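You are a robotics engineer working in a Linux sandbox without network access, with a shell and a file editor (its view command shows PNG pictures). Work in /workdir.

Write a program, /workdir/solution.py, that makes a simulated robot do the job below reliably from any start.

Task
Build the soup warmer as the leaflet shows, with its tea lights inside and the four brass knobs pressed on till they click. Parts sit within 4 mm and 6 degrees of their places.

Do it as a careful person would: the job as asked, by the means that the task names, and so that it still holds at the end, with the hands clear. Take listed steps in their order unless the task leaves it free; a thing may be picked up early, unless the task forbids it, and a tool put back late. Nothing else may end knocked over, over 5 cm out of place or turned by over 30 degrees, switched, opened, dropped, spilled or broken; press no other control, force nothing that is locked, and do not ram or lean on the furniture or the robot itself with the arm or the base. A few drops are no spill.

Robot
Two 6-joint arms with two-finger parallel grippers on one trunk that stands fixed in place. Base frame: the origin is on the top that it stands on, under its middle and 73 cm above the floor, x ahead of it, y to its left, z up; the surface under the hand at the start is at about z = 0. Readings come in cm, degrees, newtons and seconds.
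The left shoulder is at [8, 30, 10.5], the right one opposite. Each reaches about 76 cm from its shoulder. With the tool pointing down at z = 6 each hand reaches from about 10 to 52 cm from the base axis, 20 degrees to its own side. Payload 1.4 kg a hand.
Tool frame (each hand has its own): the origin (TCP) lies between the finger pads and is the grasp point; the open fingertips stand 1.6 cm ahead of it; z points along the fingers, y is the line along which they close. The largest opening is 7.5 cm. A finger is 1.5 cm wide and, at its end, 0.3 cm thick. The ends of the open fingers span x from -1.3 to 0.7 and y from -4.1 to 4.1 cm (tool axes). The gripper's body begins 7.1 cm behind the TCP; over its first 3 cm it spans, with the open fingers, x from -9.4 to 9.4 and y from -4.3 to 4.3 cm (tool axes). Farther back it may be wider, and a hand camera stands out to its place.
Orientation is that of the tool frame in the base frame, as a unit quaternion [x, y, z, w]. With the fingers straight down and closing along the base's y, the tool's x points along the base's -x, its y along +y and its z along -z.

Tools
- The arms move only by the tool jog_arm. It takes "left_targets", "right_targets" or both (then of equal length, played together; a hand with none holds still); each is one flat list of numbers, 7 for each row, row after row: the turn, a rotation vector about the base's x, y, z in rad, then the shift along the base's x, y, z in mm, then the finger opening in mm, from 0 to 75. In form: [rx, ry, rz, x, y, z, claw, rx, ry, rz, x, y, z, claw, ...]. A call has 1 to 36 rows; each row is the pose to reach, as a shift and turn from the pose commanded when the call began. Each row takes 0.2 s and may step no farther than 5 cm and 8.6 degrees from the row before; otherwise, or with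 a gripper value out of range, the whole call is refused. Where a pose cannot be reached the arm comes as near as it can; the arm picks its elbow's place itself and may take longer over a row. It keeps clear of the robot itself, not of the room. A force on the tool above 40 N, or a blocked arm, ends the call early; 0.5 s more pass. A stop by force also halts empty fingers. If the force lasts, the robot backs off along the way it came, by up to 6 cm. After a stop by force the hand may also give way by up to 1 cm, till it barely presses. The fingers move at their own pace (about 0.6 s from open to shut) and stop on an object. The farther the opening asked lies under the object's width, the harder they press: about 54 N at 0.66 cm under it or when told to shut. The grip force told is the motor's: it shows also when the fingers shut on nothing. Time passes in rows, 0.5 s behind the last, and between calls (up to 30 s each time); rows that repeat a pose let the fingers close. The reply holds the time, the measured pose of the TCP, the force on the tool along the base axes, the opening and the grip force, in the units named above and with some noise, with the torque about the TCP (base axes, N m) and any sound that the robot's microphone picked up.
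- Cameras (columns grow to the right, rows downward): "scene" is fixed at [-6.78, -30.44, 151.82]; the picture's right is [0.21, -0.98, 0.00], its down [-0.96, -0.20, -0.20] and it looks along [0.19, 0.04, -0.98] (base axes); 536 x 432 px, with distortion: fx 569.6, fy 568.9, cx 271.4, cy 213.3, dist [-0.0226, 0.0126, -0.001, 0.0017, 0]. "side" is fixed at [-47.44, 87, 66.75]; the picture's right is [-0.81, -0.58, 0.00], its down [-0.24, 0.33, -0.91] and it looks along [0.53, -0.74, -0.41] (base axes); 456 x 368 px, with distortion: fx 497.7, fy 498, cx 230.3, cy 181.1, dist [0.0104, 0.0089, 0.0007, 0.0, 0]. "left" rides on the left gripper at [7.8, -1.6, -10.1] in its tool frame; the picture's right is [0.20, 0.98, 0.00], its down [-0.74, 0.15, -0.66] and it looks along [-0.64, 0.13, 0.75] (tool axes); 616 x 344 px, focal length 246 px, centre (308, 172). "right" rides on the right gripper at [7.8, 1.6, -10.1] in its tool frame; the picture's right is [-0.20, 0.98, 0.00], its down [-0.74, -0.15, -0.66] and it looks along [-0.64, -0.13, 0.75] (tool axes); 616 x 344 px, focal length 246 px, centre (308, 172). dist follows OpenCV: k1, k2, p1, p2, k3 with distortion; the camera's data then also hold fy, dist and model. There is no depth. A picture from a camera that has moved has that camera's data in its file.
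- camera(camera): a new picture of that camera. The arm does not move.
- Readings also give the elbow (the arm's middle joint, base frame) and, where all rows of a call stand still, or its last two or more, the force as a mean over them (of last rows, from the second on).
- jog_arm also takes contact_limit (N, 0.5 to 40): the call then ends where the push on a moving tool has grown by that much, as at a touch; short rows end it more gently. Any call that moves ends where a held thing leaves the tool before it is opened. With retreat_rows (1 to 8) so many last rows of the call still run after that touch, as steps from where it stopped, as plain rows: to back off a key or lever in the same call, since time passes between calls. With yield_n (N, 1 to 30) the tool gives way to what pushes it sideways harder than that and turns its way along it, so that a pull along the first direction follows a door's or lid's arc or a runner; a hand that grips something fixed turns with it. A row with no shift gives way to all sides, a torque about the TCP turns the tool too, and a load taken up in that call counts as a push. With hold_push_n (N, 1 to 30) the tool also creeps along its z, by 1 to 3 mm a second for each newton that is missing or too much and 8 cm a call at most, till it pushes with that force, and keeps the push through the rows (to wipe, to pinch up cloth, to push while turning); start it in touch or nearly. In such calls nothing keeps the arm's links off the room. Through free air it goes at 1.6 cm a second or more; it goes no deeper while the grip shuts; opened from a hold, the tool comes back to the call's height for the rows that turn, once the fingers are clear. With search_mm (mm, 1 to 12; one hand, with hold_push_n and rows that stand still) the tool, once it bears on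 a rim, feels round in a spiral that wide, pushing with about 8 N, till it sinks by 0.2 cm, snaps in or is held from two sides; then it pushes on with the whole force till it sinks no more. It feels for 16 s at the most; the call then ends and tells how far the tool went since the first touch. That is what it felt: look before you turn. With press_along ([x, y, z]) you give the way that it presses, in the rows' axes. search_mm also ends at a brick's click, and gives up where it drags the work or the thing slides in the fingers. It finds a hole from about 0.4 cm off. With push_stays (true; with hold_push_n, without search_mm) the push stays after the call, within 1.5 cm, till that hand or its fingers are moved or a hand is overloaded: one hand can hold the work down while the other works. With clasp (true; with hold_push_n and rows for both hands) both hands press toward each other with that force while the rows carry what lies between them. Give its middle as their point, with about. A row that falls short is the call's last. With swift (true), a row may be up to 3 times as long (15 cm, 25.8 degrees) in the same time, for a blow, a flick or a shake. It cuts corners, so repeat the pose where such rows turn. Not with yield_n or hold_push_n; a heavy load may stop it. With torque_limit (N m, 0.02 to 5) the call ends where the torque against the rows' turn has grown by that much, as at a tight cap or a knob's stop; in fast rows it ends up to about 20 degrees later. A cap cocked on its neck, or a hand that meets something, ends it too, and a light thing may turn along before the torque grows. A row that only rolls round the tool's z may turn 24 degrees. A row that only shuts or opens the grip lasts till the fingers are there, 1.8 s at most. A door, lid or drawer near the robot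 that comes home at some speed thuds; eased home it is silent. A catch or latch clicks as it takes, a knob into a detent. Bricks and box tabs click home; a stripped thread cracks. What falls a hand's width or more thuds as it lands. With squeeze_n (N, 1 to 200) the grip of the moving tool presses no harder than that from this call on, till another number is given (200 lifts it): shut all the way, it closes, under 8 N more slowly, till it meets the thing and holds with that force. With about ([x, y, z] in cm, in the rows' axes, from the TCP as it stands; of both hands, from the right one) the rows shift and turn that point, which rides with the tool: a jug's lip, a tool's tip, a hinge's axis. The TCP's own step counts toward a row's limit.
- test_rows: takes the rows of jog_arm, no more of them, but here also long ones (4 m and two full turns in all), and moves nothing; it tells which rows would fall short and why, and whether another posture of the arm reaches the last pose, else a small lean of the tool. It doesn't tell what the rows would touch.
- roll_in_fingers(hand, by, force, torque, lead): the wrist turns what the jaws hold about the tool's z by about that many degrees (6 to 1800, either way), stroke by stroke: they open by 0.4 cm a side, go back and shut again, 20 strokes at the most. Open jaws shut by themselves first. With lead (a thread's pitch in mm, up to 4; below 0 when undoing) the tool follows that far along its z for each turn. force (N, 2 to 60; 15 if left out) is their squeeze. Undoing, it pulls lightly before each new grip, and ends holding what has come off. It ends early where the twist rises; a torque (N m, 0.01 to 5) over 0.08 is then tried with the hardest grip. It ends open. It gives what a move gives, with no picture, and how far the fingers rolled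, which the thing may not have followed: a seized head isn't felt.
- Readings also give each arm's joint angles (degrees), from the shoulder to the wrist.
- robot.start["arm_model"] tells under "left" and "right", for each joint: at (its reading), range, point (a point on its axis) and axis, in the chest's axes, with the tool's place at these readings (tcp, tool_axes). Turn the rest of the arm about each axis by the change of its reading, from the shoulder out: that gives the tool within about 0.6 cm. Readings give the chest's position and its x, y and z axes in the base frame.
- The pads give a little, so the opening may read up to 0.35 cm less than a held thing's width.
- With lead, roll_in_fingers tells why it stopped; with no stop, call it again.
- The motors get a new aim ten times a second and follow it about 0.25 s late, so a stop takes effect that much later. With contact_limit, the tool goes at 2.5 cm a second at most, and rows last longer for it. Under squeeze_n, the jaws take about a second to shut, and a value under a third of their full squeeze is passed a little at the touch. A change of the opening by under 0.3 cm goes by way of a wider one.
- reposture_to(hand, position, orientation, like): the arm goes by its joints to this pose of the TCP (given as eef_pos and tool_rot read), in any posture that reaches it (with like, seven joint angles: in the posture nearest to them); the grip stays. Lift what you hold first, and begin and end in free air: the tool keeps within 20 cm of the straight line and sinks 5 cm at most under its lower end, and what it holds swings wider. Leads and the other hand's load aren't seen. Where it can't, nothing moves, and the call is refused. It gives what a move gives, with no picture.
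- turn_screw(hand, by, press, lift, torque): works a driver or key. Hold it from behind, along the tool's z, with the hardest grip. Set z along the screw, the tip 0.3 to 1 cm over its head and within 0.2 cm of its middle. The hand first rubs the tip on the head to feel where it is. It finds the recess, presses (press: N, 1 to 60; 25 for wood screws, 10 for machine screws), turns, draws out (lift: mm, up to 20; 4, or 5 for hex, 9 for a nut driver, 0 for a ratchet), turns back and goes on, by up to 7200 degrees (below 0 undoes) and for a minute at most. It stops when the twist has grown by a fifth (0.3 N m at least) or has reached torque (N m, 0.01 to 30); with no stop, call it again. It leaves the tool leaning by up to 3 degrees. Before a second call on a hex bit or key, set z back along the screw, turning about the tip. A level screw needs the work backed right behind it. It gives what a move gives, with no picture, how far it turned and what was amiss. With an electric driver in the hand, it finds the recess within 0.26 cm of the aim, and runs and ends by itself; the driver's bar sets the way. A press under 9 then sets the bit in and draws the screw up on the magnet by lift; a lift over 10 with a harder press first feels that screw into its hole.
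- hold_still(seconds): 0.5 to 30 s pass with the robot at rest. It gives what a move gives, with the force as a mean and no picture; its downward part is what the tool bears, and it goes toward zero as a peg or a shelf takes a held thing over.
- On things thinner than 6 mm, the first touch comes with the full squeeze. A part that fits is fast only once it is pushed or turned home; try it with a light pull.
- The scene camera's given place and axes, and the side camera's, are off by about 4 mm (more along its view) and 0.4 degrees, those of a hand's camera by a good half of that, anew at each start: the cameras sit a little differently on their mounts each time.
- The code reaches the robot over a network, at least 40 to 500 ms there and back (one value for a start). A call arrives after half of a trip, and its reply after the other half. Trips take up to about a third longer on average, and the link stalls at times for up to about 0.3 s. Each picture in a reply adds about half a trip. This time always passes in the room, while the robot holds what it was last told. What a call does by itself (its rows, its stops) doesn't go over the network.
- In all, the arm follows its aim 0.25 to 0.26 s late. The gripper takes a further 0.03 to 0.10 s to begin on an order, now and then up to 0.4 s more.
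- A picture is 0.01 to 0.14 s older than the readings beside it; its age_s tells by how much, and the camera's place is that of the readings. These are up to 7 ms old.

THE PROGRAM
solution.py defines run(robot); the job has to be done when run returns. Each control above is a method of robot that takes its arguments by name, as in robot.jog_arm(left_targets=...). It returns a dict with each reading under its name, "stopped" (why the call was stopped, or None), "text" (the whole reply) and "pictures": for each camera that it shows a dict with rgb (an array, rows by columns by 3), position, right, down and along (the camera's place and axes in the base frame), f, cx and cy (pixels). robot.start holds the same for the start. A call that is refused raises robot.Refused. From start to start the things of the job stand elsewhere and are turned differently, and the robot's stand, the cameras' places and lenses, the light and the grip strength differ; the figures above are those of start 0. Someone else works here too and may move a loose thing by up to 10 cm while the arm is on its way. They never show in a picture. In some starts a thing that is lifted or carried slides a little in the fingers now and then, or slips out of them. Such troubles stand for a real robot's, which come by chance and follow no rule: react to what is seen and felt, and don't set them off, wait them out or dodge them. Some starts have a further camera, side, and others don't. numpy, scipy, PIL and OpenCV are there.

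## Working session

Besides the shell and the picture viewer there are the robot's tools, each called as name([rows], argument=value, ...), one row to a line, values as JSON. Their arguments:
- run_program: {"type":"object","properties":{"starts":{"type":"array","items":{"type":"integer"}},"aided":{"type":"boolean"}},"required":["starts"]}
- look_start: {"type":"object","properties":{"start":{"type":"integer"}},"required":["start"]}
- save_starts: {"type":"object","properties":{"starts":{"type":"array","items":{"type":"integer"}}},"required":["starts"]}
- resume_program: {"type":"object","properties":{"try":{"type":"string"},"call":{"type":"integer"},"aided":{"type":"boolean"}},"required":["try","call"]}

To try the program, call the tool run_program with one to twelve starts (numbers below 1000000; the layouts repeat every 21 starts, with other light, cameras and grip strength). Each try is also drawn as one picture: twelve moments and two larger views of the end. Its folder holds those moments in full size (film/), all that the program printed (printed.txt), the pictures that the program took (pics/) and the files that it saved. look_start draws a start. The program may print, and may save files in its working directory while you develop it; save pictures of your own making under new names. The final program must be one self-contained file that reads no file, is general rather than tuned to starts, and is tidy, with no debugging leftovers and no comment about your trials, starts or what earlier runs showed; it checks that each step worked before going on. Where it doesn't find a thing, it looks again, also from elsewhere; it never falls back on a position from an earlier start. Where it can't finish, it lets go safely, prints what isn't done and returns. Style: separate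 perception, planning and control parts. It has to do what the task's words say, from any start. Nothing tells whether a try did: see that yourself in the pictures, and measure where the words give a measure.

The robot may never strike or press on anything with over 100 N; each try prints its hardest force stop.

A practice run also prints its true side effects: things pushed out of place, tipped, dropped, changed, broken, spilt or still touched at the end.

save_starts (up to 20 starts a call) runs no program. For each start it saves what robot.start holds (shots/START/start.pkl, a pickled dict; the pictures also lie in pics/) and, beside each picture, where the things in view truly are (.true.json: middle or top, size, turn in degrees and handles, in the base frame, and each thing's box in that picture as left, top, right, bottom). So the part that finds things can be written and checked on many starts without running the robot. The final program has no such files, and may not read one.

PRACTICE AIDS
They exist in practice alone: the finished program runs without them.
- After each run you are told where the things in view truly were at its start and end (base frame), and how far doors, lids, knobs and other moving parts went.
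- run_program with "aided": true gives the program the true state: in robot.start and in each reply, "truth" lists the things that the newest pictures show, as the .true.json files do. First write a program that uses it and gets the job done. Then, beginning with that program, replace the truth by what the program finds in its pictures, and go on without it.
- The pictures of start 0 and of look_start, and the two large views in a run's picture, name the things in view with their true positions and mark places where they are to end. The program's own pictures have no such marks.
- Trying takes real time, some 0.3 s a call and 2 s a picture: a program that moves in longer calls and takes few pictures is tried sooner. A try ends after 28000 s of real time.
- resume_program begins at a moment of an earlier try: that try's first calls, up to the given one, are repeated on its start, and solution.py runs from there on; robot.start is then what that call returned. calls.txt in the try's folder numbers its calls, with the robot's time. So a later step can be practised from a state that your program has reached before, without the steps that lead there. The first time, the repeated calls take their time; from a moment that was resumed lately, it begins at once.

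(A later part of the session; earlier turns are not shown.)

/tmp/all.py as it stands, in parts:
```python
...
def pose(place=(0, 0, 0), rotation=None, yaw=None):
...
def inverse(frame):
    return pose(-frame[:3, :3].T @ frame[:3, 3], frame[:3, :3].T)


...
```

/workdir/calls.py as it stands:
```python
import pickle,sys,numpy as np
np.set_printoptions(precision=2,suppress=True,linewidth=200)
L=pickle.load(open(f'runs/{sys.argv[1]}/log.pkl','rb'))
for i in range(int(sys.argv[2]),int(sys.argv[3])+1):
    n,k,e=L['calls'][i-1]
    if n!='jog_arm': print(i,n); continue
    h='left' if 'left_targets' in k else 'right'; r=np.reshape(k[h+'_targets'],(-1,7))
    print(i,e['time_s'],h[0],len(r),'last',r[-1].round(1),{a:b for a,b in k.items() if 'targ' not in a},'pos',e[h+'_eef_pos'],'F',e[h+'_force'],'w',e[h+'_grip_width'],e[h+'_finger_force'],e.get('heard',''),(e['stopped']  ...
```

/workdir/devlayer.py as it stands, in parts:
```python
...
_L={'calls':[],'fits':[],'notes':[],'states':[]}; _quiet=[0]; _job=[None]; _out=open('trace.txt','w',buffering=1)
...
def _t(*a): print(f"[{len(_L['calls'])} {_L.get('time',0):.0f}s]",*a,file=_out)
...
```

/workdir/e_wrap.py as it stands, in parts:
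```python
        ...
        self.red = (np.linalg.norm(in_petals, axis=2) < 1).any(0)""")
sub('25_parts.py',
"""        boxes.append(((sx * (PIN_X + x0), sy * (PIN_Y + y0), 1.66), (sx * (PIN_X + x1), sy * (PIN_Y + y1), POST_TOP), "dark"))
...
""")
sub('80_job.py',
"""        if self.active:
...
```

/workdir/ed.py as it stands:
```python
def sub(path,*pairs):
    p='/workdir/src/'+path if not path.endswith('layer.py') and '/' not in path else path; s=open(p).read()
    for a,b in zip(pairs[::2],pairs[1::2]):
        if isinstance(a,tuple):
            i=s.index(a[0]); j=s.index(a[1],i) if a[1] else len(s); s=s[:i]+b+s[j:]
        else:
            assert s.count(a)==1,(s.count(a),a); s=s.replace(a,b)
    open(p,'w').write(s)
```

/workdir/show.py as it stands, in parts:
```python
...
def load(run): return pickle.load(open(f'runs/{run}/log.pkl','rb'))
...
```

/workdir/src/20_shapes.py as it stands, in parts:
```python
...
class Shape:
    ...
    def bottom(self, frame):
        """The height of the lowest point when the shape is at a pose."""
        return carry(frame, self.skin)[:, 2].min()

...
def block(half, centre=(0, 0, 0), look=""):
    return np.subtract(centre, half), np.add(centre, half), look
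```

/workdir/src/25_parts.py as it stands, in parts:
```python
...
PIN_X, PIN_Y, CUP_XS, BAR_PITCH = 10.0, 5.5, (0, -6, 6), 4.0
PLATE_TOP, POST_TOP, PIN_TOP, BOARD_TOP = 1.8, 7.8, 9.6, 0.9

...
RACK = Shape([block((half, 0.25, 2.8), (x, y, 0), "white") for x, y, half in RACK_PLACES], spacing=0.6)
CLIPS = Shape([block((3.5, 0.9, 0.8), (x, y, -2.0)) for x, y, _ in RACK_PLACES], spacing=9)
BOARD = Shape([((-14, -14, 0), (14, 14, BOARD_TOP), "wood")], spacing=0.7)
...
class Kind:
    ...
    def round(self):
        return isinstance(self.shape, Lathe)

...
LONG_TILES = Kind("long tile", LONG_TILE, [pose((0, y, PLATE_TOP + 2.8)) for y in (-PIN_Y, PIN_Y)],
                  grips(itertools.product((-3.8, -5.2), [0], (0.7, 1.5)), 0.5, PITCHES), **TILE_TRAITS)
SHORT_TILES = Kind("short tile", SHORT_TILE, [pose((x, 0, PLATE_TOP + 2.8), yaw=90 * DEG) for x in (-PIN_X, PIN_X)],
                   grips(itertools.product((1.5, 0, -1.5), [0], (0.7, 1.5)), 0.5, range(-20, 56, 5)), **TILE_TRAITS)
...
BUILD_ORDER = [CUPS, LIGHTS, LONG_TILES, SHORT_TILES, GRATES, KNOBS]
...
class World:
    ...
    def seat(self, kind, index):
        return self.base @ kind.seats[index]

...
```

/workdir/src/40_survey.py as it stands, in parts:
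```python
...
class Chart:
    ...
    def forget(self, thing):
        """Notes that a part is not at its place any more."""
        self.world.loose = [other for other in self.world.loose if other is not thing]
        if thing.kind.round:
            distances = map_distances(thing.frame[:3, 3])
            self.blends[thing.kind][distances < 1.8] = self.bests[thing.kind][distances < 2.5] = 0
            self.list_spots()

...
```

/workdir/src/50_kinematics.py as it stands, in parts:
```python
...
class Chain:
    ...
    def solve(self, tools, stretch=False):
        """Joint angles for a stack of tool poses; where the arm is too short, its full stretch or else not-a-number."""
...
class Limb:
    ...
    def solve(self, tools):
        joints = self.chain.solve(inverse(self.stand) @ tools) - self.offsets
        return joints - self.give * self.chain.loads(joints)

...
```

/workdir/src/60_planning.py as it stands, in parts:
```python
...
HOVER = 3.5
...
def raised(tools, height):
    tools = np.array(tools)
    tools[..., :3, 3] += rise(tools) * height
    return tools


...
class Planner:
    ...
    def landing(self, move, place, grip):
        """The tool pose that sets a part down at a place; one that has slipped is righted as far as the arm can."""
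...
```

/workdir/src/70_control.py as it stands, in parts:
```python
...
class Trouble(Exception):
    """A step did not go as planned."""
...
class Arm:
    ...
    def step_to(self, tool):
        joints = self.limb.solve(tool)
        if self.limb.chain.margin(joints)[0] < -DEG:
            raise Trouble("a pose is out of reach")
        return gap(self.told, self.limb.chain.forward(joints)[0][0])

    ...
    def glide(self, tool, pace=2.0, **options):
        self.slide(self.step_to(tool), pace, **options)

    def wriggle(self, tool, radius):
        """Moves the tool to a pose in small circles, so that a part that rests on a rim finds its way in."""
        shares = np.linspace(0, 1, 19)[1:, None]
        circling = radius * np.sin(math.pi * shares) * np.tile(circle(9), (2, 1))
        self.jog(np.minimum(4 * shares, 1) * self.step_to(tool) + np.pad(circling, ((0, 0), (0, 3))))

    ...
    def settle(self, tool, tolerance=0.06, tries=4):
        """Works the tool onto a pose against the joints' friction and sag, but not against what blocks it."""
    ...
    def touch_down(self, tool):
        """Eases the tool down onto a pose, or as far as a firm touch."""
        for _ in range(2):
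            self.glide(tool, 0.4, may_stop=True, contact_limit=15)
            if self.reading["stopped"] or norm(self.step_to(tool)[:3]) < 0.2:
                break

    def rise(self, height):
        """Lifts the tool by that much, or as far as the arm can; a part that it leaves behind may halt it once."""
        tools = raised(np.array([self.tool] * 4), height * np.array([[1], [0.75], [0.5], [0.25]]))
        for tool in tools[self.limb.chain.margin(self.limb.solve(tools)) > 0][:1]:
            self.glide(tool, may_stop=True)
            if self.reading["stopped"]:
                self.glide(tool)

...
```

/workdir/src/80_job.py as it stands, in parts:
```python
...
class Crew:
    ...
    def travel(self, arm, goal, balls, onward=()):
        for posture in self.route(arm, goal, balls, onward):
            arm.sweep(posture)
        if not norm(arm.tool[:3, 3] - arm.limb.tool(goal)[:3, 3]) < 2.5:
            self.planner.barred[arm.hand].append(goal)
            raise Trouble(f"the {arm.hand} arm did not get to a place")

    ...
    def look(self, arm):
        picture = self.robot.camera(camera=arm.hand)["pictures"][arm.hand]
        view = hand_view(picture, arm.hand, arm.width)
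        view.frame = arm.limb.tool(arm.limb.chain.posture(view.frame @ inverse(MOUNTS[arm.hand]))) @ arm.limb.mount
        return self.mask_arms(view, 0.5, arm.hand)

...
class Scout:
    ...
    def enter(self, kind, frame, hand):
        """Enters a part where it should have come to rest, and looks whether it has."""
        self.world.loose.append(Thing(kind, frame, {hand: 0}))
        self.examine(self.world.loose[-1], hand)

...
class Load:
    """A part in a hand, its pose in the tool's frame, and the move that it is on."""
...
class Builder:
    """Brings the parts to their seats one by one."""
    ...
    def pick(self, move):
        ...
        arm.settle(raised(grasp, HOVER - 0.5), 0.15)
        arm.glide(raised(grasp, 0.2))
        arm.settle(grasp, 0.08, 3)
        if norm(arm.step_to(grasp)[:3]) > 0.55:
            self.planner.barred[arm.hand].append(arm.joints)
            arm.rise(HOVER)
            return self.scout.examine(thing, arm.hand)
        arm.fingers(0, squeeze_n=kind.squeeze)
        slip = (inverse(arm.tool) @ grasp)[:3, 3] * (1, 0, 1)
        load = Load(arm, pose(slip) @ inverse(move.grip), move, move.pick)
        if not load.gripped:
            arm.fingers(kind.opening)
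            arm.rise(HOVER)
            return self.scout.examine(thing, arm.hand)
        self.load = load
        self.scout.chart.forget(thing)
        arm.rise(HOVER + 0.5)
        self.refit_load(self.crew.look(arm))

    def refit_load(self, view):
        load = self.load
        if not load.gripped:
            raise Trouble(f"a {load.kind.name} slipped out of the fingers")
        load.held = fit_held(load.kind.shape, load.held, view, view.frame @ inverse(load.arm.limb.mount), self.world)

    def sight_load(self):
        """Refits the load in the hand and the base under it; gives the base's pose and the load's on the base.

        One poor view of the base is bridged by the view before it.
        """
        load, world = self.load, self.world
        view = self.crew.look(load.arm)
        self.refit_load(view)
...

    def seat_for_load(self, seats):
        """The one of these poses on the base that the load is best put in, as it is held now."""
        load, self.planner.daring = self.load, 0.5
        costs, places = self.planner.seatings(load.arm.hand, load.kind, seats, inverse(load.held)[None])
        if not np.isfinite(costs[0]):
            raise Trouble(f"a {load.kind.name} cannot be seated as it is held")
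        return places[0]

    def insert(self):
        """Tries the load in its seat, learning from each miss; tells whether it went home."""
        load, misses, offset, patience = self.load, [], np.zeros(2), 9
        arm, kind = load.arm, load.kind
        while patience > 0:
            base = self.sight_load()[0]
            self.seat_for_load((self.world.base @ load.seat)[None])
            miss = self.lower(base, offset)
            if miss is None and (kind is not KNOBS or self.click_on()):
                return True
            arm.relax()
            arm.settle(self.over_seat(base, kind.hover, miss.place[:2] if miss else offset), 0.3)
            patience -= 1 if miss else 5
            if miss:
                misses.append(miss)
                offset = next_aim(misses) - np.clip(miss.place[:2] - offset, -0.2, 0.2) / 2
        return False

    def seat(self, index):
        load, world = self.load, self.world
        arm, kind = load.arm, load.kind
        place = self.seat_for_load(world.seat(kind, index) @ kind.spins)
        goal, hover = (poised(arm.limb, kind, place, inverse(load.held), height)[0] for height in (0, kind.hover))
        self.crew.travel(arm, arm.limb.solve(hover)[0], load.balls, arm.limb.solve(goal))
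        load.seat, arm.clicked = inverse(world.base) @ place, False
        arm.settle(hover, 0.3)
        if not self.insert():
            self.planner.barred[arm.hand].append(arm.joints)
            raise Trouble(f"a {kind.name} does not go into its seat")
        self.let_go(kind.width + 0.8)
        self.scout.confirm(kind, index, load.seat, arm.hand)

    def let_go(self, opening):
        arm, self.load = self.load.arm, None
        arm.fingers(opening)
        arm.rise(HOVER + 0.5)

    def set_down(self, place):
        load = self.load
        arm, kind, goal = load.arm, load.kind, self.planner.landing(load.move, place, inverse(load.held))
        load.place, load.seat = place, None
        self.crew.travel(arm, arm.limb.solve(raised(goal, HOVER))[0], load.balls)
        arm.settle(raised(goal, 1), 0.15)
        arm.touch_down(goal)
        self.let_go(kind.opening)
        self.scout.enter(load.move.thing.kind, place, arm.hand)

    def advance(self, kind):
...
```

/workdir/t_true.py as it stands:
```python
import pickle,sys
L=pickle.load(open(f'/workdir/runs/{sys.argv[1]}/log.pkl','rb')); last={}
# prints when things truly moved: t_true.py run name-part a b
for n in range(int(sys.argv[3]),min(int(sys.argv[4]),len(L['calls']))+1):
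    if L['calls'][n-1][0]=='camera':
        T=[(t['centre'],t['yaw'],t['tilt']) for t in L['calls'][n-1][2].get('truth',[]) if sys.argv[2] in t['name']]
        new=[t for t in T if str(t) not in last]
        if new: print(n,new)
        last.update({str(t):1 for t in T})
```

View /workdir/v/a.png

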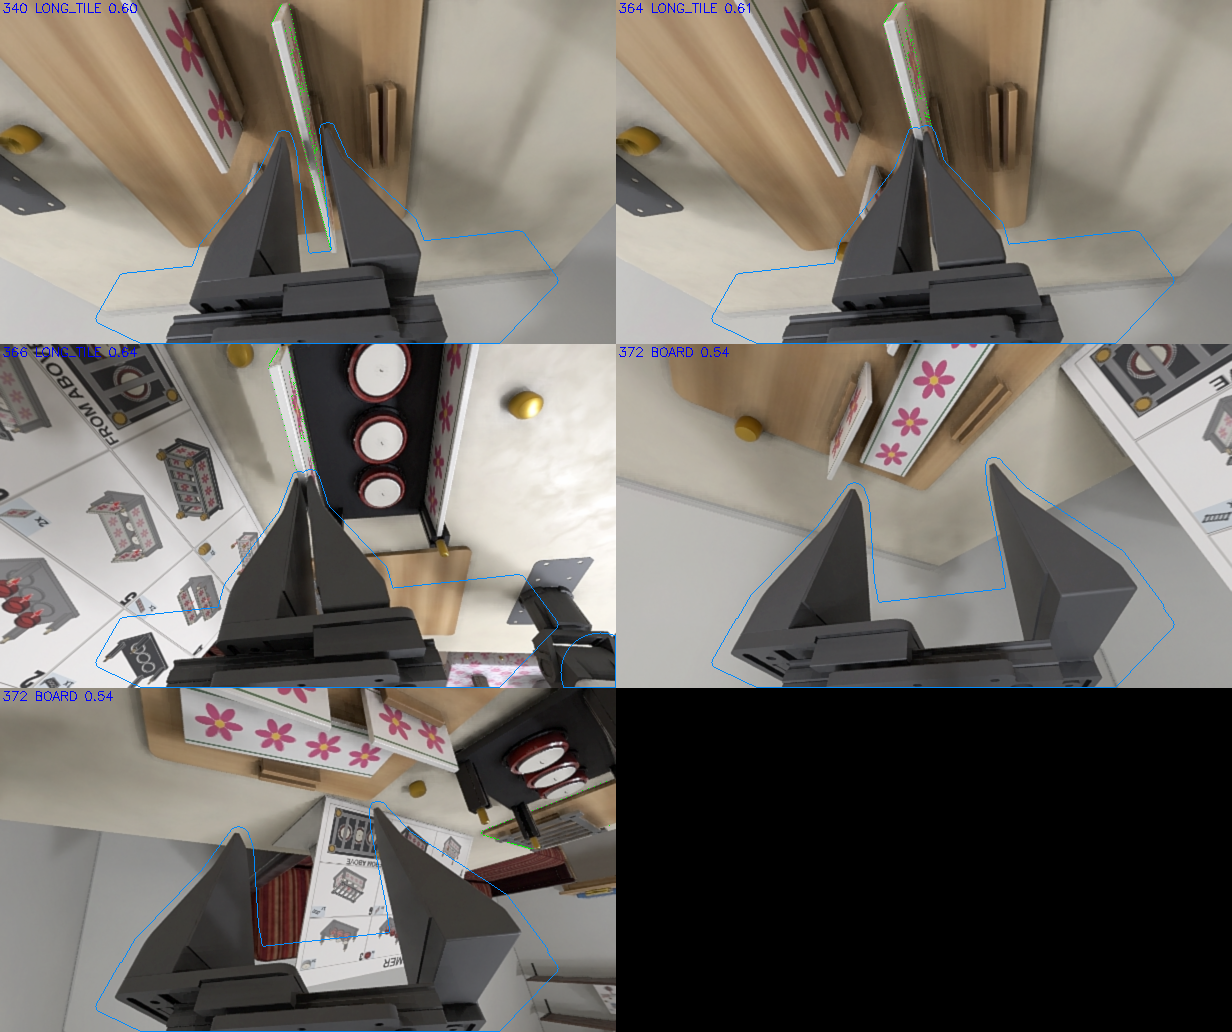

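```bash
cd /workdir; awk -F'[][ ]' '$2>=520 && $2<=730' runs/033_start120/trace.txt | grep -v " f[0-9]* " | cut -c1-140 | sed 's/ [0-9]*s\]/]/' | tr -s ' ' | head -90; cat t_z4.py
```

```text
[522] . over [-0.9 -3. -1.5 0.4 0.6 -0.1]
[527] . over [-0.9 -3.4 0.8 0. 0.2 -0.3]
[530] . wriggle 0.69
[532] . in [-1.4 -0.7 60.2 -0.3 -0.1 0.2] 5.3 6.03 [ 0.03 -0.26]
[541] . over [ 3. 1.7 -4.2 -4.4 -0.6 -0.4]
[543] . over [-0. -1.8 2.8 -6.8 0.5 0.1]
[548] . over [ 2.7 0.1 2.6 -5.6 -0.3 0.3]
[557] . wriggle 0.69
[559] . in [-0.6 -3.6 64.2 0.6 0.7 -0.4] 7.0 6.53 [ 0. -0.3]
[563] . over [-1.1 -3. 0. 0.2 0.4 -0.1]
[571] . wriggle 0.7
[573] . in [-0.9 -2.9 59.7 -0.6 0.1 -0.4] 5.3 5.99 [ 0. -0.3]
[581] . over [ 2.3 4.4 -0. -2.8 0. 0.2]
[584] . over [ 1.6 3.7 -1.2 -3.5 -0.2 -0.2]
[586] . wriggle 0.62
[588] . in [-2.7 -0.5 66.4 0.5 0.6 -0.3] 7.0 6.74 [0.01 0.08]
[593] . over [-1.5 1.1 -0.3 0.1 0.7 -0.2]
[597] . wriggle 0.7
[599] . in [ 3.4 4.3 58.3 0. -0.4 1. ] 5.3 5.89 [0.01 0.08]
[606] . over [ 4.9 1.3 3.4 -5.5 -0.2 0.2]
[611] . over [ 4.6 2. -5.1 -4.5 -0.3 -0.2]
[613] . over [ 2.2 -1.2 2.8 -6.9 -0. 0.2]
[619] . wriggle 0.56
[621] . in [ 8. -3.2 75.1 -0.5 -1.9 -0.2] 7.0 7.83 [ 0.3 -0.26]
[628] . over [-0.7 2. -0.3 -4.2 -0.2 0. ]
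[632] . over [-1.7 0.1 3. -5.4 -0.1 0.3]
[636] . over [ 0.9 2.8 0.3 -4.3 -0.3 0.1]
[647] . in [-1. 0.1 67.6 0.1 0.8 -0. ] 7.0 6.89 [-0.14 -0.13]
[651] . over [-1.5 -0.7 1.6 0.2 0.4 0.1]
[657] . wriggle 0.7
[659] . in [-1.4 -2. 61.2 -0.5 -0.7 -0.4] 5.3 6.24 [-0.14 -0.13]
[661] TROUBLE a long tile does not go into its seat
[661] -> truth [37.3, 8.5, 13.1] y-87.0 T5 NOT
[661] recover
[662] set_down
[669] | {'contact_limit': 15} [] [2.4, -1.3, 11.2] 0.44 56.1
[670] | {'contact_limit': 15} ['stopped in row 6 (right hand): the force on the tool passed its limit at 40 N (the readings are from
[672] examine long tile[ 43.6 -20.5 3.7]T0r right
[678] -> truth [44.3, -20.6, 3.7] y-90.0 T3 long tile[ 43.6 -20.5 3.7]T2r+0.14
[678] pick right long tile[ 43.6 -20.5 3.7]T2r c3.9 ->0 [36.6 8.5 4.6]T0 pitch30
[688] | {'squeeze_n': 200} [] [-0.5, -0.3, 0.7] 0.48 56.2
[690] seat 0
[699] . over [ 1.1 0.6 -2.3 0.3 0.4 -0.1]
[708] . wriggle 0.49
[710] . in [ 4.9 -0.7 76.6 -0.5 -1.1 0.7] 7.0 7.85 [0. 0.]
[717] . over [ 2.2 2.2 0.4 -0.1 0.1 0.4]
[722] . over [ 0.7 -0.1 -0.1 0.1 0.1 -0.3]
[724] . wriggle 0.54
[726] . in [ 4.3 -2.2 75.5 -0.5 -1.3 -0.3] 7.0 7.76 [0.1 0.04]
exec(open('t_where.py').read().split("if sys.argv[0].endswith('t_where")[0])
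import collections
R=collections.defaultdict(list)
for run in sorted(r[5:] for p in sys.argv[1:] for r in glob.glob(f'runs/{p}*')):
    L=load(run); C=L['calls']; out=[]
    for n,(c,k,e) in enumerate(C,1):
        if c=='jog_arm' and 'squeeze_n' in k:
            h='left' if 'left_targets' in k else 'right'
            end=next((m for m in range(n,len(C)) if C[m][0]=='jog_arm' and C[m][1].get(h+'_targets',[0])[-1]>0),len(C))
            G=[f for f in L['fits'] if n<f['n']<=end and f.get('axes') is not None and tuple(f['spread'])[0]==.12]
            lost=C[end-1][2].get(h+'_grip_width',C[end-2][2].get(h+'_grip_width',9))<e[h+'_grip_width']-.35
            z=[(inverse(f['axes'])@f['F'][0])[2,3]+.4 for f in G]
            if G: R[G[0]['shape']].append((z[0],e[h+'_grip_width'],e[h+'_finger_force']))
            if lost or (G and G[0]['shape'] in('CUP','LIGHT','KNOB') and abs(z[min(2,len(z)-1)]-z[0])>.2) or (G and G[0]['shape']=='KNOB' and z[0]>1.6): out.append(f"{n}{'LOST' if lost else ''}:w{e[h+'_grip_width']}"+str(np.round(z[:3],1)))
    if out: print(run,*out)
for k,v in R.items(): print(k,len(v),np.percentile(v,[1,10,50,90,99],axis=0).T.round(2).tolist())
```

```bash
cd /workdir; cat t_miss.py; awk -F'[][ ]' '$2>=440 && $2<=800' runs/033_start120/trace.txt | grep -E "\. in|pick|seat|truth" | cut -c1-140 | sed 's/ [0-9]*s\]/]/' | tr -s ' ' | head -60; python3 - <<'E'
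import pickle,numpy as np
L=pickle.load(open('/workdir/runs/033_start120/log.pkl','rb'))
for n in (480,500,510,520,532,573,599,621,659,710,726):
    for m in (n,n-1,n-2):
        if L['calls'][m-1][0]=='camera':
            T=L['calls'][m-1][2]['truth']; print(m,[(t['name'][:6],t['centre'],t['yaw'],t['tilt']) for t in T if ('long' in t['name'] and t['centre'][2]>6) or 'base' in t['name']]); break
E
```

```text
import sys,glob,re,collections
R=collections.defaultdict(list)
for d in sorted(sum((glob.glob(f'runs/{p}*') for p in sys.argv[1:]),[])):
    kind=None;n=0;prev=None
    for l in open(d+'/trace.txt'):
        m=re.search(r'\] pick \w+ ([a-z ]+)\[',l)
        if m: kind=m[1]
        if re.search(r'\] seat \d',l): n=0; prev=None
        m=re.search(r'\. in \[(.*?)\] (\S+) (\S+) \[(.*?)\]',l)
        if m:
            if m[4]!=prev: n+=1
            prev=m[4]
        if re.search(r'-> .*(SEATED|NOT)$',l): R[kind].append(str(n)+('' if 'SEATED' in l else '!'))
for k,v in R.items(): print(k,sorted(collections.Counter(v).items()))
[460] . in [-1.9 -0.7 66. 0.1 0.7 0. ] 7.0 6.71 [-0.14 -0.05]
[473] . in [-1.1 -0.7 60.8 -0.9 -0.8 -0.5] 5.3 6.22 [-0.14 -0.05]
[491] . in [-1.9 -0.7 60.7 1. 0.8 0.2] 7.0 6.21 [-0.05 0.09]
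[503] . in [-1.9 2.1 58. 0.5 -0.6 0.7] 5.3 5.9 [-0.05 0.09]
[517] . in [-0.4 -2.5 70.1 -0.3 0. -0.6] 7.0 7.02 [ 0.03 -0.26]
[532] . in [-1.4 -0.7 60.2 -0.3 -0.1 0.2] 5.3 6.03 [ 0.03 -0.26]
[559] . in [-0.6 -3.6 64.2 0.6 0.7 -0.4] 7.0 6.53 [ 0. -0.3]
[573] . in [-0.9 -2.9 59.7 -0.6 0.1 -0.4] 5.3 5.99 [ 0. -0.3]
[588] . in [-2.7 -0.5 66.4 0.5 0.6 -0.3] 7.0 6.74 [0.01 0.08]
[599] . in [ 3.4 4.3 58.3 0. -0.4 1. ] 5.3 5.89 [0.01 0.08]
[621] . in [ 8. -3.2 75.1 -0.5 -1.9 -0.2] 7.0 7.83 [ 0.3 -0.26]
[647] . in [-1. 0.1 67.6 0.1 0.8 -0. ] 7.0 6.89 [-0.14 -0.13]
[659] . in [-1.4 -2. 61.2 -0.5 -0.7 -0.4] 5.3 6.24 [-0.14 -0.13]
[661] TROUBLE a long tile does not go into its seat
[661] -> truth [37.3, 8.5, 13.1] y-87.0 T5 NOT
[678] -> truth [44.3, -20.6, 3.7] y-90.0 T3 long tile[ 43.6 -20.5 3.7]T2r+0.14
[678] pick right long tile[ 43.6 -20.5 3.7]T2r c3.9 ->0 [36.6 8.5 4.6]T0 pitch30
[690] seat 0
[710] . in [ 4.9 -0.7 76.6 -0.5 -1.1 0.7] 7.0 7.85 [0. 0.]
[726] . in [ 4.3 -2.2 75.5 -0.5 -1.3 -0.3] 7.0 7.76 [0.1 0.04]
[742] . in [ 5.2 -1.4 74.9 -0.6 -1.5 0. ] 7.0 7.74 [0.14 0.06]
[750] . in [ 5.7 0.1 75.3 -0.7 -1.2 0.3] 7.0 7.72 [0.14 0.06]
[768] . in [-3.8 -0.7 67.2 0.6 0.5 -0.3] 7.0 6.8 [-0.3 0.03]
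[776] . in [-3.1 0.5 56.7 0.1 0.3 0.1] 5.3 5.72 [-0.3 0.03]
[778] . in [-2.3 0.5 39.2 0.2 0.7 0.2] 3.8 4.04 [-0.3 0.03]
[781] . in [-2.5 0.6 0.2 0.1 0.1 -0.6] -0.15 0.03 [-0.3 0.03]
[787] -> truth [37.3, 8.3, 4.6] y-87.0 T0 SEATED
[793] -> truth [33.0, -27.3, 3.7] y-90.0 T0 short tile[ 32.4 -13.3 3.7]T0 short tile[ 32.3 -27.3 3.7]T0r+0.15
[793] pick right short tile[ 32.3 -27.3 3.7]T0r c1.3 ->0 [31.6 -1.9 4.6]T0 pitch15
480 [('warmer', [31.7, 7.9, 4.8], -87.0, 0), ('long f', [36.8, 8.5, 12.8], -87.0, 4)]
532 [('warmer', [31.7, 7.9, 4.8], -87.0, 0), ('long f', [37.4, 8.3, 10.7], -87.0, 1)]
573 [('warmer', [31.7, 7.9, 4.8], -87.0, 0), ('long f', [37.6, 8.4, 10.6], -87.0, 1)]
599 [('warmer', [31.7, 7.9, 4.8], -87.0, 0), ('long f', [36.8, 8.8, 10.4], -86.0, 1)]
621 [('warmer', [31.7, 7.9, 4.8], -87.0, 0), ('long f', [37.6, 9.2, 12.1], -87.0, 2)]
659 [('warmer', [31.7, 7.9, 4.8], -87.0, 0), ('long f', [37.5, 8.3, 10.8], -87.0, 1)]
710 [('warmer', [31.7, 7.9, 4.8], -87.0, 0), ('long f', [37.4, 9.0, 12.2], -86.0, 1)]
726 [('warmer', [31.7, 7.9, 4.8], -87.0, 0), ('long f', [37.5, 9.0, 12.1], -87.0, 2)]
```

```bash
cd /workdir; cp -r src old/src_033; python3 - <<'E'
from ed import sub
sub('80_job.py',
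'''        slip = (inverse(arm.tool) @ grasp)[:3, 3] * (1, 0, 1)
        load = Load(arm, pose(slip) @ inverse(move.grip), move, move.pick)
''','''        held = pose((inverse(arm.tool) @ grasp)[:3, 3] * (1, 0, 1)) @ inverse(move.grip)
        load = Load(arm, held, move._replace(pick=arm.tool @ held), move.pick)
''',
'''        self.scout.chart.forget(thing)
        arm.rise(HOVER + 0.5)
        self.refit_load(self.crew.look(arm))
''','''        self.scout.chart.forget(thing)
        self.lift()

    def lift(self):
        """Lifts the load clear of what it stood in; one that slides nearly out of the fingers is put back at once."""
        load = self.load
        arm, shape, start = load.arm, load.kind.shape, load.move.pick
        arm.rise(HOVER + 0.5)
        self.refit_load(self.crew.look(arm))
        part = arm.tool @ load.held
        sag = HOVER - (shape.bottom(part) - shape.bottom(start))
        if part[2, 3] - start[2, 3] < CLIP_HEIGHT:
            arm.touch_down(self.planner.landing(load.move, start, inverse(load.held)))
            self.leave_at(start)
        elif sag > 1:
            arm.rise(sag)
''',
'''    def seat_for_load(self, seats):
        """The one of these poses on the base that the load is best put in, as it is held now."""
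        load, self.planner.daring = self.load, 0.5
''','''    def seat_for_load(self, seats, daring):
        """The one of these poses on the base that the load is best put in, as it is held now."""
        load, self.planner.daring = self.load, daring
''',
'self.seat_for_load((self.world.base @ load.seat)[None])','self.seat_for_load((self.world.base @ load.seat)[None], 0.7)',
'self.seat_for_load(world.seat(kind, index) @ kind.spins)','self.seat_for_load(world.seat(kind, index) @ kind.spins, 0.5)',
'''    def set_down(self, place):
        load = self.load
        arm, kind, goal = load.arm, load.kind, self.planner.landing(load.move, place, inverse(load.held))
        load.place, load.seat = place, None
        self.crew.travel(arm, arm.limb.solve(raised(goal, HOVER))[0], load.balls)
        arm.settle(raised(goal, 1), 0.15)
        arm.touch_down(goal)
        self.let_go(kind.opening)
        self.scout.enter(load.move.thing.kind, place, arm.hand)
''','''    def leave_at(self, place):
        load = self.load
        self.let_go(load.kind.opening)
        self.scout.enter(load.move.thing.kind, place, load.arm.hand)

    def enter_clip(self, goal):
        """Feels the held tile's foot into its clip in the rack."""
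        arm, inside = self.load.arm, raised(goal, CLIP_HEIGHT - 0.8)
        for radius in (0.3, 0.5, 0.8):
            arm.settle(raised(goal, CLIP_HEIGHT + 0.5), 0.06, 8)
            arm.glide(inside, 0.3)
            if arm.step_to(inside)[2] < -0.35:
                arm.wriggle(inside, radius)
            if arm.step_to(inside)[2] > -0.45:
                return
        raise Trouble(f"a {self.load.kind.name} does not go back into the rack")

    def set_down(self, place):
        load = self.load
        arm, goal = load.arm, self.planner.landing(load.move, place, inverse(load.held))
        load.place, load.seat = place, None
        self.crew.travel(arm, arm.limb.solve(raised(goal, HOVER))[0], load.balls)
        if isinstance(load.kind.shape, Tile):
            self.enter_clip(goal)
        else:
            arm.settle(raised(goal, 1), 0.15)
        arm.touch_down(goal)
        self.leave_at(place)
''')
sub('25_parts.py','PLATE_TOP, POST_TOP, PIN_TOP, BOARD_TOP = 1.8, 7.8, 9.6, 0.9','PLATE_TOP, POST_TOP, PIN_TOP, BOARD_TOP, CLIP_HEIGHT = 1.8, 7.8, 9.6, 0.9, 1.6',
'block((3.5, 0.9, 0.8), (x, y, -2.0))','block((3.5, 0.9, CLIP_HEIGHT / 2), (x, y, -2.0))')
E
awk 'length>120{print FILENAME":"FNR}' src/*.py; cat mk.sh
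cat > t_lift.py <<'E'
import pickle,glob,sys,numpy as np,collections
R=collections.defaultdict(list)
for run in sorted(r for p in sys.argv[1:] for r in glob.glob(f'runs/{p}*')):
    L=pickle.load(open(run+'/log.pkl','rb')); C=L['calls']
    for n,(c,k,e) in enumerate(C):
        if c=='jog_arm' and 'squeeze_n' in k and n+2<len(C):
            h='left' if 'left_targets' in k else 'right'
            m=n+1
            while m<len(C) and C[m][0]=='jog_arm': m+=1
            if m<len(C) and C[m][0]=='camera' and C[m-1][1][h+'_targets'][-1]==0:
                R[round(e[h+'_grip_width'])].append((round(C[m-1][2][h+'_eef_pos'][2]-e[h+'_eef_pos'][2],2),run[5:],n+1))
for k,v in R.items(): v.sort(); print(k,len(v),v[:4],np.percentile([x[0] for x in v],[5,25,50,95]))
E
timeout 300 python3 t_lift.py 031 032 033
```

```text
#!/bin/bash
cd /workdir; cat src/*.py > solution.py; [ "$1" = final ] || cat devlayer.py $1 >> solution.py; python3 -m py_compile solution.py && python3 -m pyflakes solution.py 2>/dev/null | head
5 150 [(2.81, '031_start100', 501), (2.89, '031_start102', 505), (2.91, '033_start122', 544), (2.92, '032_start111', 550)] [2.9945 3.3425 3.58   3.8355]
4 114 [(3.21, '031_start95', 260), (3.24, '032_start114', 262), (3.26, '032_start110', 261), (3.27, '032_start105', 182)] [3.3265 3.5625 3.705  3.897 ]
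0 140 [(2.93, '032_start106', 407), (3.02, '032_start117', 414), (3.08, '031_start90', 338), (3.12, '031_start86', 306)] [3.16   3.35   3.51   4.0815]
2 170 [(2.64, '031_start87', 761), (2.75, '031_start87', 792), (2.76, '032_start112', 781), (2.8, '032_start108', 850)] [3.094  3.44   3.61   3.8655]
```

```bash
cd /workdir; cat > hook_back.py <<'E'
BUILD_ORDER[:]=[LONG_TILES,SHORT_TILES]
_ins=Builder.insert; _cnt=[0]
def _ins2(s):
    _cnt[0]+=1
    if _cnt[0]%2: s.sight_load(); raise Trouble('forced')
    return _ins(s)
Builder.insert=_ins2
_ec=Builder.enter_clip
def _ec2(s,g):
    n=len(_L['calls']); _ec(s,g); _t('   . clip',[len(c[1][s.load.arm.hand+'_targets'])//7 for c in _L['calls'][n:]])
Builder.enter_clip=_ec2
E
./mk.sh hook_back.py
```

```text
(no output)
```

run_program(starts=[120,116,113,107], aided=true)

```text
start 120: the program ran to its end; ended at 488 s after 420 calls; force stops 0; side effects: none; picture: runs/034_start120/film.png
truly, at the start (base frame, cm): warmer base middle [31.7, 7.9, 4.8], turned -87.0 degrees; candle cup middle [19.1, 44.8, 1.8], turned -163.0 degrees; tea light middle [23.5, 56.5, 0.9], turned 5.0 degrees; candle cup middle [44.1, 19.5, 0.9], turned -82.0 degrees; tea light middle [19.3, 15.9, 0.9], turned -29.0 degrees; candle cup middle [19.4, 26.0, 1.8], turned -100.0 degrees; tea light middle [19.0, 0.7, 0.9], turned 177.0 degrees; long flower tile middle [44.2, -20.5, 3.7], turned -90.0 degrees; long flower tile middle [38.8, -20.5, 3.7], turned -90.0 degrees; short flower tile middle [33.0, -13.7, 3.7], turned -90.0 degrees; short flower tile middle [33.0, -27.3, 3.7], turned -90.0 degrees; warmer grate middle [37.6, 38.8, 2.4], turned -89.0 degrees; brass corner knob middle [11.7, -10.7, 0.9],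 turned 59.0 degrees; brass corner knob middle [51.6, -18.0, 0.9], turned 114.0 degrees; brass corner knob middle [17.9, -19.1, 1.3], turned -15.0 degrees; brass corner knob middle [45.2, -5.4, 1.3], turned 59.0 degrees
truly, at the end (base frame, cm): warmer base middle [31.8, 7.9, 4.8], turned -87.0 degrees; candle cup middle [19.1, 44.8, 1.8], turned -163.0 degrees; tea light middle [23.5, 56.5, 0.9], turned 5.0 degrees; candle cup middle [44.1, 19.5, 0.9], turned -82.0 degrees; tea light middle [19.3, 15.9, 0.9], turned -29.0 degrees; candle cup middle [19.4, 26.0, 1.8], turned -100.0 degrees; tea light middle [19.0, 0.7, 0.9], turned 177.0 degrees; long flower tile middle [37.3, 8.3, 4.6], turned -87.0 degrees; long flower tile middle [26.2, 7.8, 4.6], turned -87.0 degrees; short flower tile middle [31.3, 18.0, 4.6], turned 3.0 degrees; short flower tile middle [32.2, -2.0, 4.6], turned -177.0 degrees; warmer grate middle [37.6, 38.8, 2.4], turned -89.0 degrees; brass corner knob middle [11.7, -10.7, 0.9], turned 59.0 degrees; brass corner knob middle [51.6, -18.0, 0.9], turned 114.0 degrees; brass corner knob middle [18.0, -19.1, 1.3], turned -14.0 degrees; brass corner knob middle [45.3, -5.4, 1.3], turned 63.0 degrees
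seated 4 calls 420 time 487.6 cpu 36 | 79 forced | 156 forced | 242 forced | 328 forced

start 116: the program ran to its end; ended at 520 s after 413 calls; force stops 0; side effects: none; picture: runs/034_start116/film.png
truly, at the start (base frame, cm): warmer base middle [30.0, -5.0, 4.8], turned -94.0 degrees; candle cup middle [2.9, 14.1, 0.9], turned 111.0 degrees; tea light middle [42.5, 6.6, 0.9], turned 161.0 degrees; candle cup middle [19.6, 44.8, 1.4], turned 20.0 degrees; tea light middle [20.0, 35.2, 1.8], turned -103.0 degrees; candle cup middle [9.1, -5.2, 0.9], turned 114.0 degrees; tea light middle [18.1, 20.0, 1.6], turned -174.0 degrees; long flower tile middle [44.2, -35.5, 3.7], turned -90.0 degrees; long flower tile middle [38.8, -35.5, 3.7], turned -90.0 degrees; short flower tile middle [33.0, -28.7, 3.7], turned -90.0 degrees; short flower tile middle [33.0, -42.3, 3.7], turned -90.0 degrees; warmer grate middle [38.5, 29.3, 2.4], turned -90.0 degrees; brass corner knob middle [16.8, -4.4, 0.9], turned -166.0 degrees; brass corner knob middle [41.3, -14.9, 0.9], turned 170.0 degrees; brass corner knob middle [14.0, -30.9, 0.9], turned -153.0 degrees; beech board middle [32.5, 29.3, 1.1], turned -90.0 degrees
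truly, at the end (base frame, cm): warmer base middle [30.0, -5.0, 4.8], turned -94.0 degrees; candle cup middle [2.9, 14.1, 0.9], turned 111.0 degrees; tea light middle [42.5, 6.6, 0.9], turned 161.0 degrees; candle cup middle [19.6, 44.8, 1.4], turned 20.0 degrees; tea light middle [20.0, 35.2, 1.8], turned -103.0 degrees; candle cup middle [9.1, -5.2, 0.9], turned 114.0 degrees; tea light middle [18.1, 20.0, 1.6], turned -174.0 degrees; long flower tile middle [24.5, -4.7, 4.6], turned 86.0 degrees; long flower tile middle [35.5, -5.4, 4.6], turned 86.0 degrees; short flower tile middle [29.4, -15.0, 4.6], turned 176.0 degrees; short flower tile middle [30.7, 5.0, 4.6], turned -4.0 degrees; warmer grate middle [38.5, 29.3, 2.4], turned -90.0 degrees; brass corner knob middle [16.8, -4.4, 0.9], turned -166.0 degrees; brass corner knob middle [41.3, -14.9, 0.9], turned 170.0 degrees; brass corner knob middle [14.0, -30.9, 0.9], turned -153.0 degrees; brass corner knob middle [25.2, -49.3, 1.8], turned 84.0 degrees
seated 4 calls 413 time 520.3 cpu 35 | 81 forced | 174 forced | 278 forced | 355 forced

start 113: the program ran to its end; ended at 604 s after 438 calls; force stops 0; side effects: none; picture: runs/034_start113/film.png
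truly, at the start (base frame, cm): warmer base middle [34.3, -5.4, 4.8], turned -89.0 degrees; candle cup middle [19.7, 4.9, 0.9], turned -25.0 degrees; tea light middle [-0.3, 11.3, 0.9], turned 89.0 degrees; candle cup middle [19.6, 46.3, 0.9], turned 26.0 degrees; tea light middle [7.4, 10.3, 0.9], turned -64.0 degrees; candle cup middle [22.5, -11.2, 0.9], turned 74.0 degrees; tea light middle [39.1, 9.5, 0.9], turned -1.0 degrees; long flower tile middle [39.2, -35.5, 3.7], turned -90.0 degrees; long flower tile middle [33.8, -35.5, 3.7], turned -90.0 degrees; short flower tile middle [28.0, -28.7, 3.7], turned -90.0 degrees; short flower tile middle [28.0, -42.3, 3.7], turned -90.0 degrees; warmer grate middle [34.0, 25.5, 2.4], turned -90.0 degrees; brass corner knob middle [43.1, -34.4, 1.3], turned 131.0 degrees; brass corner knob middle [14.2, -24.6, 1.8], turned -140.0 degrees; brass corner knob middle [20.0, -52.9, 0.9], turned -24.0 degrees; brass corner knob middle [8.8, -43.3, 1.1], turned -93.0 degrees
truly, at the end (base frame, cm): warmer base middle [34.3, -5.4, 4.8], turned -89.0 degrees; candle cup middle [19.7, 4.9, 0.9], turned -25.0 degrees; tea light middle [-0.3, 11.3, 0.9], turned 89.0 degrees; candle cup middle [19.6, 46.3, 0.9], turned 26.0 degrees; tea light middle [7.4, 10.3, 0.9], turned -64.0 degrees; candle cup middle [22.5, -11.2, 0.9], turned 74.0 degrees; tea light middle [39.1, 9.5, 0.9], turned -1.0 degrees; long flower tile middle [28.8, -5.5, 4.6], turned 91.0 degrees; long flower tile middle [39.8, -5.2, 4.6], turned 91.0 degrees; short flower tile middle [34.6, -15.3, 4.6], turned -179.0 degrees; short flower tile middle [34.2, 4.7, 4.6], turned 1.0 degrees; warmer grate middle [34.0, 25.5, 2.4], turned -90.0 degrees; brass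 corner knob middle [43.1, -34.4, 1.3], turned 130.0 degrees; brass corner knob middle [14.3, -24.6, 1.8], turned -140.0 degrees; brass corner knob middle [20.0, -52.9, 0.9], turned -24.0 degrees; brass corner knob middle [8.8, -43.3, 1.1], turned -93.0 degrees
seated 4 calls 438 time 604.2 cpu 36 | 85 forced | 177 a long tile slipped out of the fingers | 202 forced | 286 forced | 367 forced

start 107: the program ran to its end; ended at 580 s after 414 calls; force stops 0; side effects: none; picture: runs/034_start107/film.png
truly, at the start (base frame, cm): warmer base middle [32.3, 2.2, 4.8], turned -87.0 degrees; candle cup middle [21.7, 40.4, 1.8], turned 83.0 degrees; tea light middle [25.4, 33.1, 1.8], turned 68.0 degrees; candle cup middle [36.2, 51.4, 0.9], turned -147.0 degrees; tea light middle [9.4, 13.3, 0.9], turned -9.0 degrees; candle cup middle [19.1, 22.5, 1.8], turned -32.0 degrees; tea light middle [16.5, -8.6, 0.9], turned -57.0 degrees; long flower tile middle [44.2, -30.5, 3.7], turned -90.0 degrees; long flower tile middle [38.8, -30.5, 3.7], turned -90.0 degrees; short flower tile middle [33.0, -23.7, 3.7], turned -90.0 degrees; short flower tile middle [33.0, -37.3, 3.7], turned -90.0 degrees; warmer grate middle [39.0, 30.5, 2.4], turned -90.0 degrees; brass corner knob middle [42.1, -17.1, 1.8], turned 78.0 degrees; brass corner knob middle [19.4, 8.4, 0.9], turned -148.0 degrees; brass corner knob middle [15.9, -1.3, 0.9], turned -15.0 degrees; brass corner knob middle [20.1, -45.7, 1.3], turned -170.0 degrees
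truly, at the end (base frame, cm): warmer base middle [32.3, 2.2, 4.8], turned -87.0 degrees; candle cup middle [21.7, 40.4, 1.8], turned 83.0 degrees; tea light middle [25.4, 33.1, 1.8], turned 68.0 degrees; candle cup middle [36.2, 51.4, 0.9], turned -147.0 degrees; tea light middle [9.4, 13.3, 0.9], turned -9.0 degrees; candle cup middle [19.1, 22.5, 1.8], turned -32.0 degrees; tea light middle [16.5, -8.6, 0.9], turned -57.0 degrees; long flower tile middle [26.8, 2.0, 4.6], turned 92.0 degrees; long flower tile middle [37.8, 2.5, 4.6], turned 92.0 degrees; short flower tile middle [32.7, -7.8, 4.6], turned -177.0 degrees; short flower tile middle [31.9, 12.2, 4.6], turned 2.0 degrees; warmer grate middle [39.0, 30.5, 2.4], turned -90.0 degrees; brass corner knob middle [42.2, -17.1, 1.8], turned 78.0 degrees; brass corner knob middle [19.4, 8.4, 0.9], turned -148.0 degrees; brass corner knob middle [15.9, -1.3, 0.9], turned -15.0 degrees; brass corner knob middle [20.2, -45.7, 1.3], turned -172.0 degrees
seated 4 calls 414 time 579.7 cpu 36 | 79 forced | 164 forced | 248 forced | 331 forced
```

```bash
cd /workdir; grep -h -A1 "\. clip" runs/034_*/trace.txt | grep -v "^--" | cut -c1-110 | paste - - | cut -c1-200; python3 calls.py 034_start113 172 180; python3 t_true.py 034_start113 long 165 190
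```

```text
[89 153s]    . clip [1, 1, 1, 1, 1, 7]	[90 155s]    | {'contact_limit': 15} []  [-2.7, -0.5, -0.4] 0.45 49.9
[173 271s]    . clip [1, 1, 1, 7]	[174 273s]    | {'contact_limit': 15} []  [3.5, 0.4, 2.0] 0.46 50.2
[260 382s]    . clip [1, 1, 1, 1, 1, 1, 1, 1, 7]	[261 383s]    | {'contact_limit': 15} []  [3.4, 0.3, 1.8] 0.42 50.1
[339 482s]    . clip [1, 1, 1, 1, 7]	[340 483s]    | {'contact_limit': 15} []  [-0.5, -0.3, 3.8] 0.44 50.1
[105 184s]    . clip [1, 1, 1, 1, 1, 1, 7, 18, 1, 1, 1, 1, 1, 7, 18]	[106 186s]    | {'contact_limit': 15} []  [-0.2, -1.1, -0.1] 0.44 60.5
[212 322s]    . clip [1, 1, 1, 1, 1, 7]	[213 323s]    | {'contact_limit': 15} []  [0.8, -0.9, 0.0] 0.43 60.5
[291 418s]    . clip [1, 7]	[292 420s]    | {'contact_limit': 15} []  [0.1, 0.3, 0.1] 0.43 59.7
[375 525s]    . clip [1, 1, 1, 1, 7]	[376 527s]    | {'contact_limit': 15} []  [-0.4, 1.2, 0.9] 0.41 60.7
[94 148s]    . clip [1, 1, 1, 1, 1, 1, 1, 1, 7]	[95 149s]    | {'contact_limit': 15} []  [1.0, 0.2, -0.1] 0.44 58.9
[181 256s]    . clip [1, 7]	[182 258s]    | {'contact_limit': 15} []  [-0.8, 1.3, 5.0] 0.42 59.1
[288 376s]    . clip [1, 1, 1, 1, 1, 1, 7]	[289 377s]    | {'contact_limit': 15} []  [0.8, 0.7, 0.7] 0.43 58.6
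[361 458s]    . clip [1, 1, 1, 7]	[362 460s]    | {'contact_limit': 15} []  [1.1, -0.6, 4.0] 0.41 59.0
[86 130s]    . clip [1, 1, 7]	[87 132s]    | {'contact_limit': 15} []  [-0.3, -0.4, 2.0] 0.41 56.2
[165 215s]    . clip [1, 1, 1, 1, 1, 7]	[166 217s]    | {'contact_limit': 15} []  [1.7, -0.4, 0.2] 0.47 56.2
[254 312s]    . clip [1, 1, 1, 1, 1, 1, 1, 7, 18]	[255 314s]    | {'contact_limit': 15} []  [-0.2, -0.7, -0.4] 0.43 55.8
[340 410s]    . clip [1, 1, 1, 1, 1, 1, 1, 7]	[341 411s]    | {'contact_limit': 15} []  [0.4, -1.3, -0.1] 0.42 56.3
172 264.7 r 1 last [-0.  -0.   0.  -0.5  0.2 -1.2 22. ] {} pos [34.13, -31.87, 4.97] F [0.9, 0.0, 0.8] w 2.18 0.0  
173 265.6 r 1 last [-0.  -0.   0.   0.1 -0.8  0.8 22. ] {} pos [34.11, -31.92, 4.98] F [0.1, 0.2, 0.0] w 2.18 0.1  
174 266.5 r 1 last [-0.  -0.   0.   0.3 -0.8  1.2 22. ] {} pos [34.14, -31.91, 4.99] F [-1.1, 0.1, -0.9] w 2.18 0.0  
175 267.6 r 1 last [0. 0. 0. 0. 0. 0. 0.] {'squeeze_n': 200} pos [34.14, -31.87, 5.04] F [1.2, -0.7, 0.7] w 0.46 59.8  
176 269.4 r 5 last [ 0.   0.  -0.  -0.5  0.2 40.2  0. ] {} pos [34.08, -31.92, 8.71] F [1.4, -0.9, -1.3] w 0.0 46.1  
177 camera
178 270.8 r 1 last [ 0.  0.  0.  0.  0.  0. 13.] {} pos [34.22, -31.95, 8.96] F [-0.1, 0.5, -0.9] w 1.3 0.0  
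179 272.5 r 5 last [ 0.   0.  -0.  -0.6  0.2 40.1 13. ] {} pos [34.13, -31.87, 12.85] F [-0.3, 0.6, -1.7] w 1.3 0.1  
180 test_rows
165 [([28.8, -5.5, 4.6], 91.0, 0), ([33.9, -35.5, 3.7], -90.0, 0)]
177 [([33.9, -35.1, 3.7], -91.0, 0)]
```

```bash
cd /workdir; ./mk.sh
```

```text
(no output)
```

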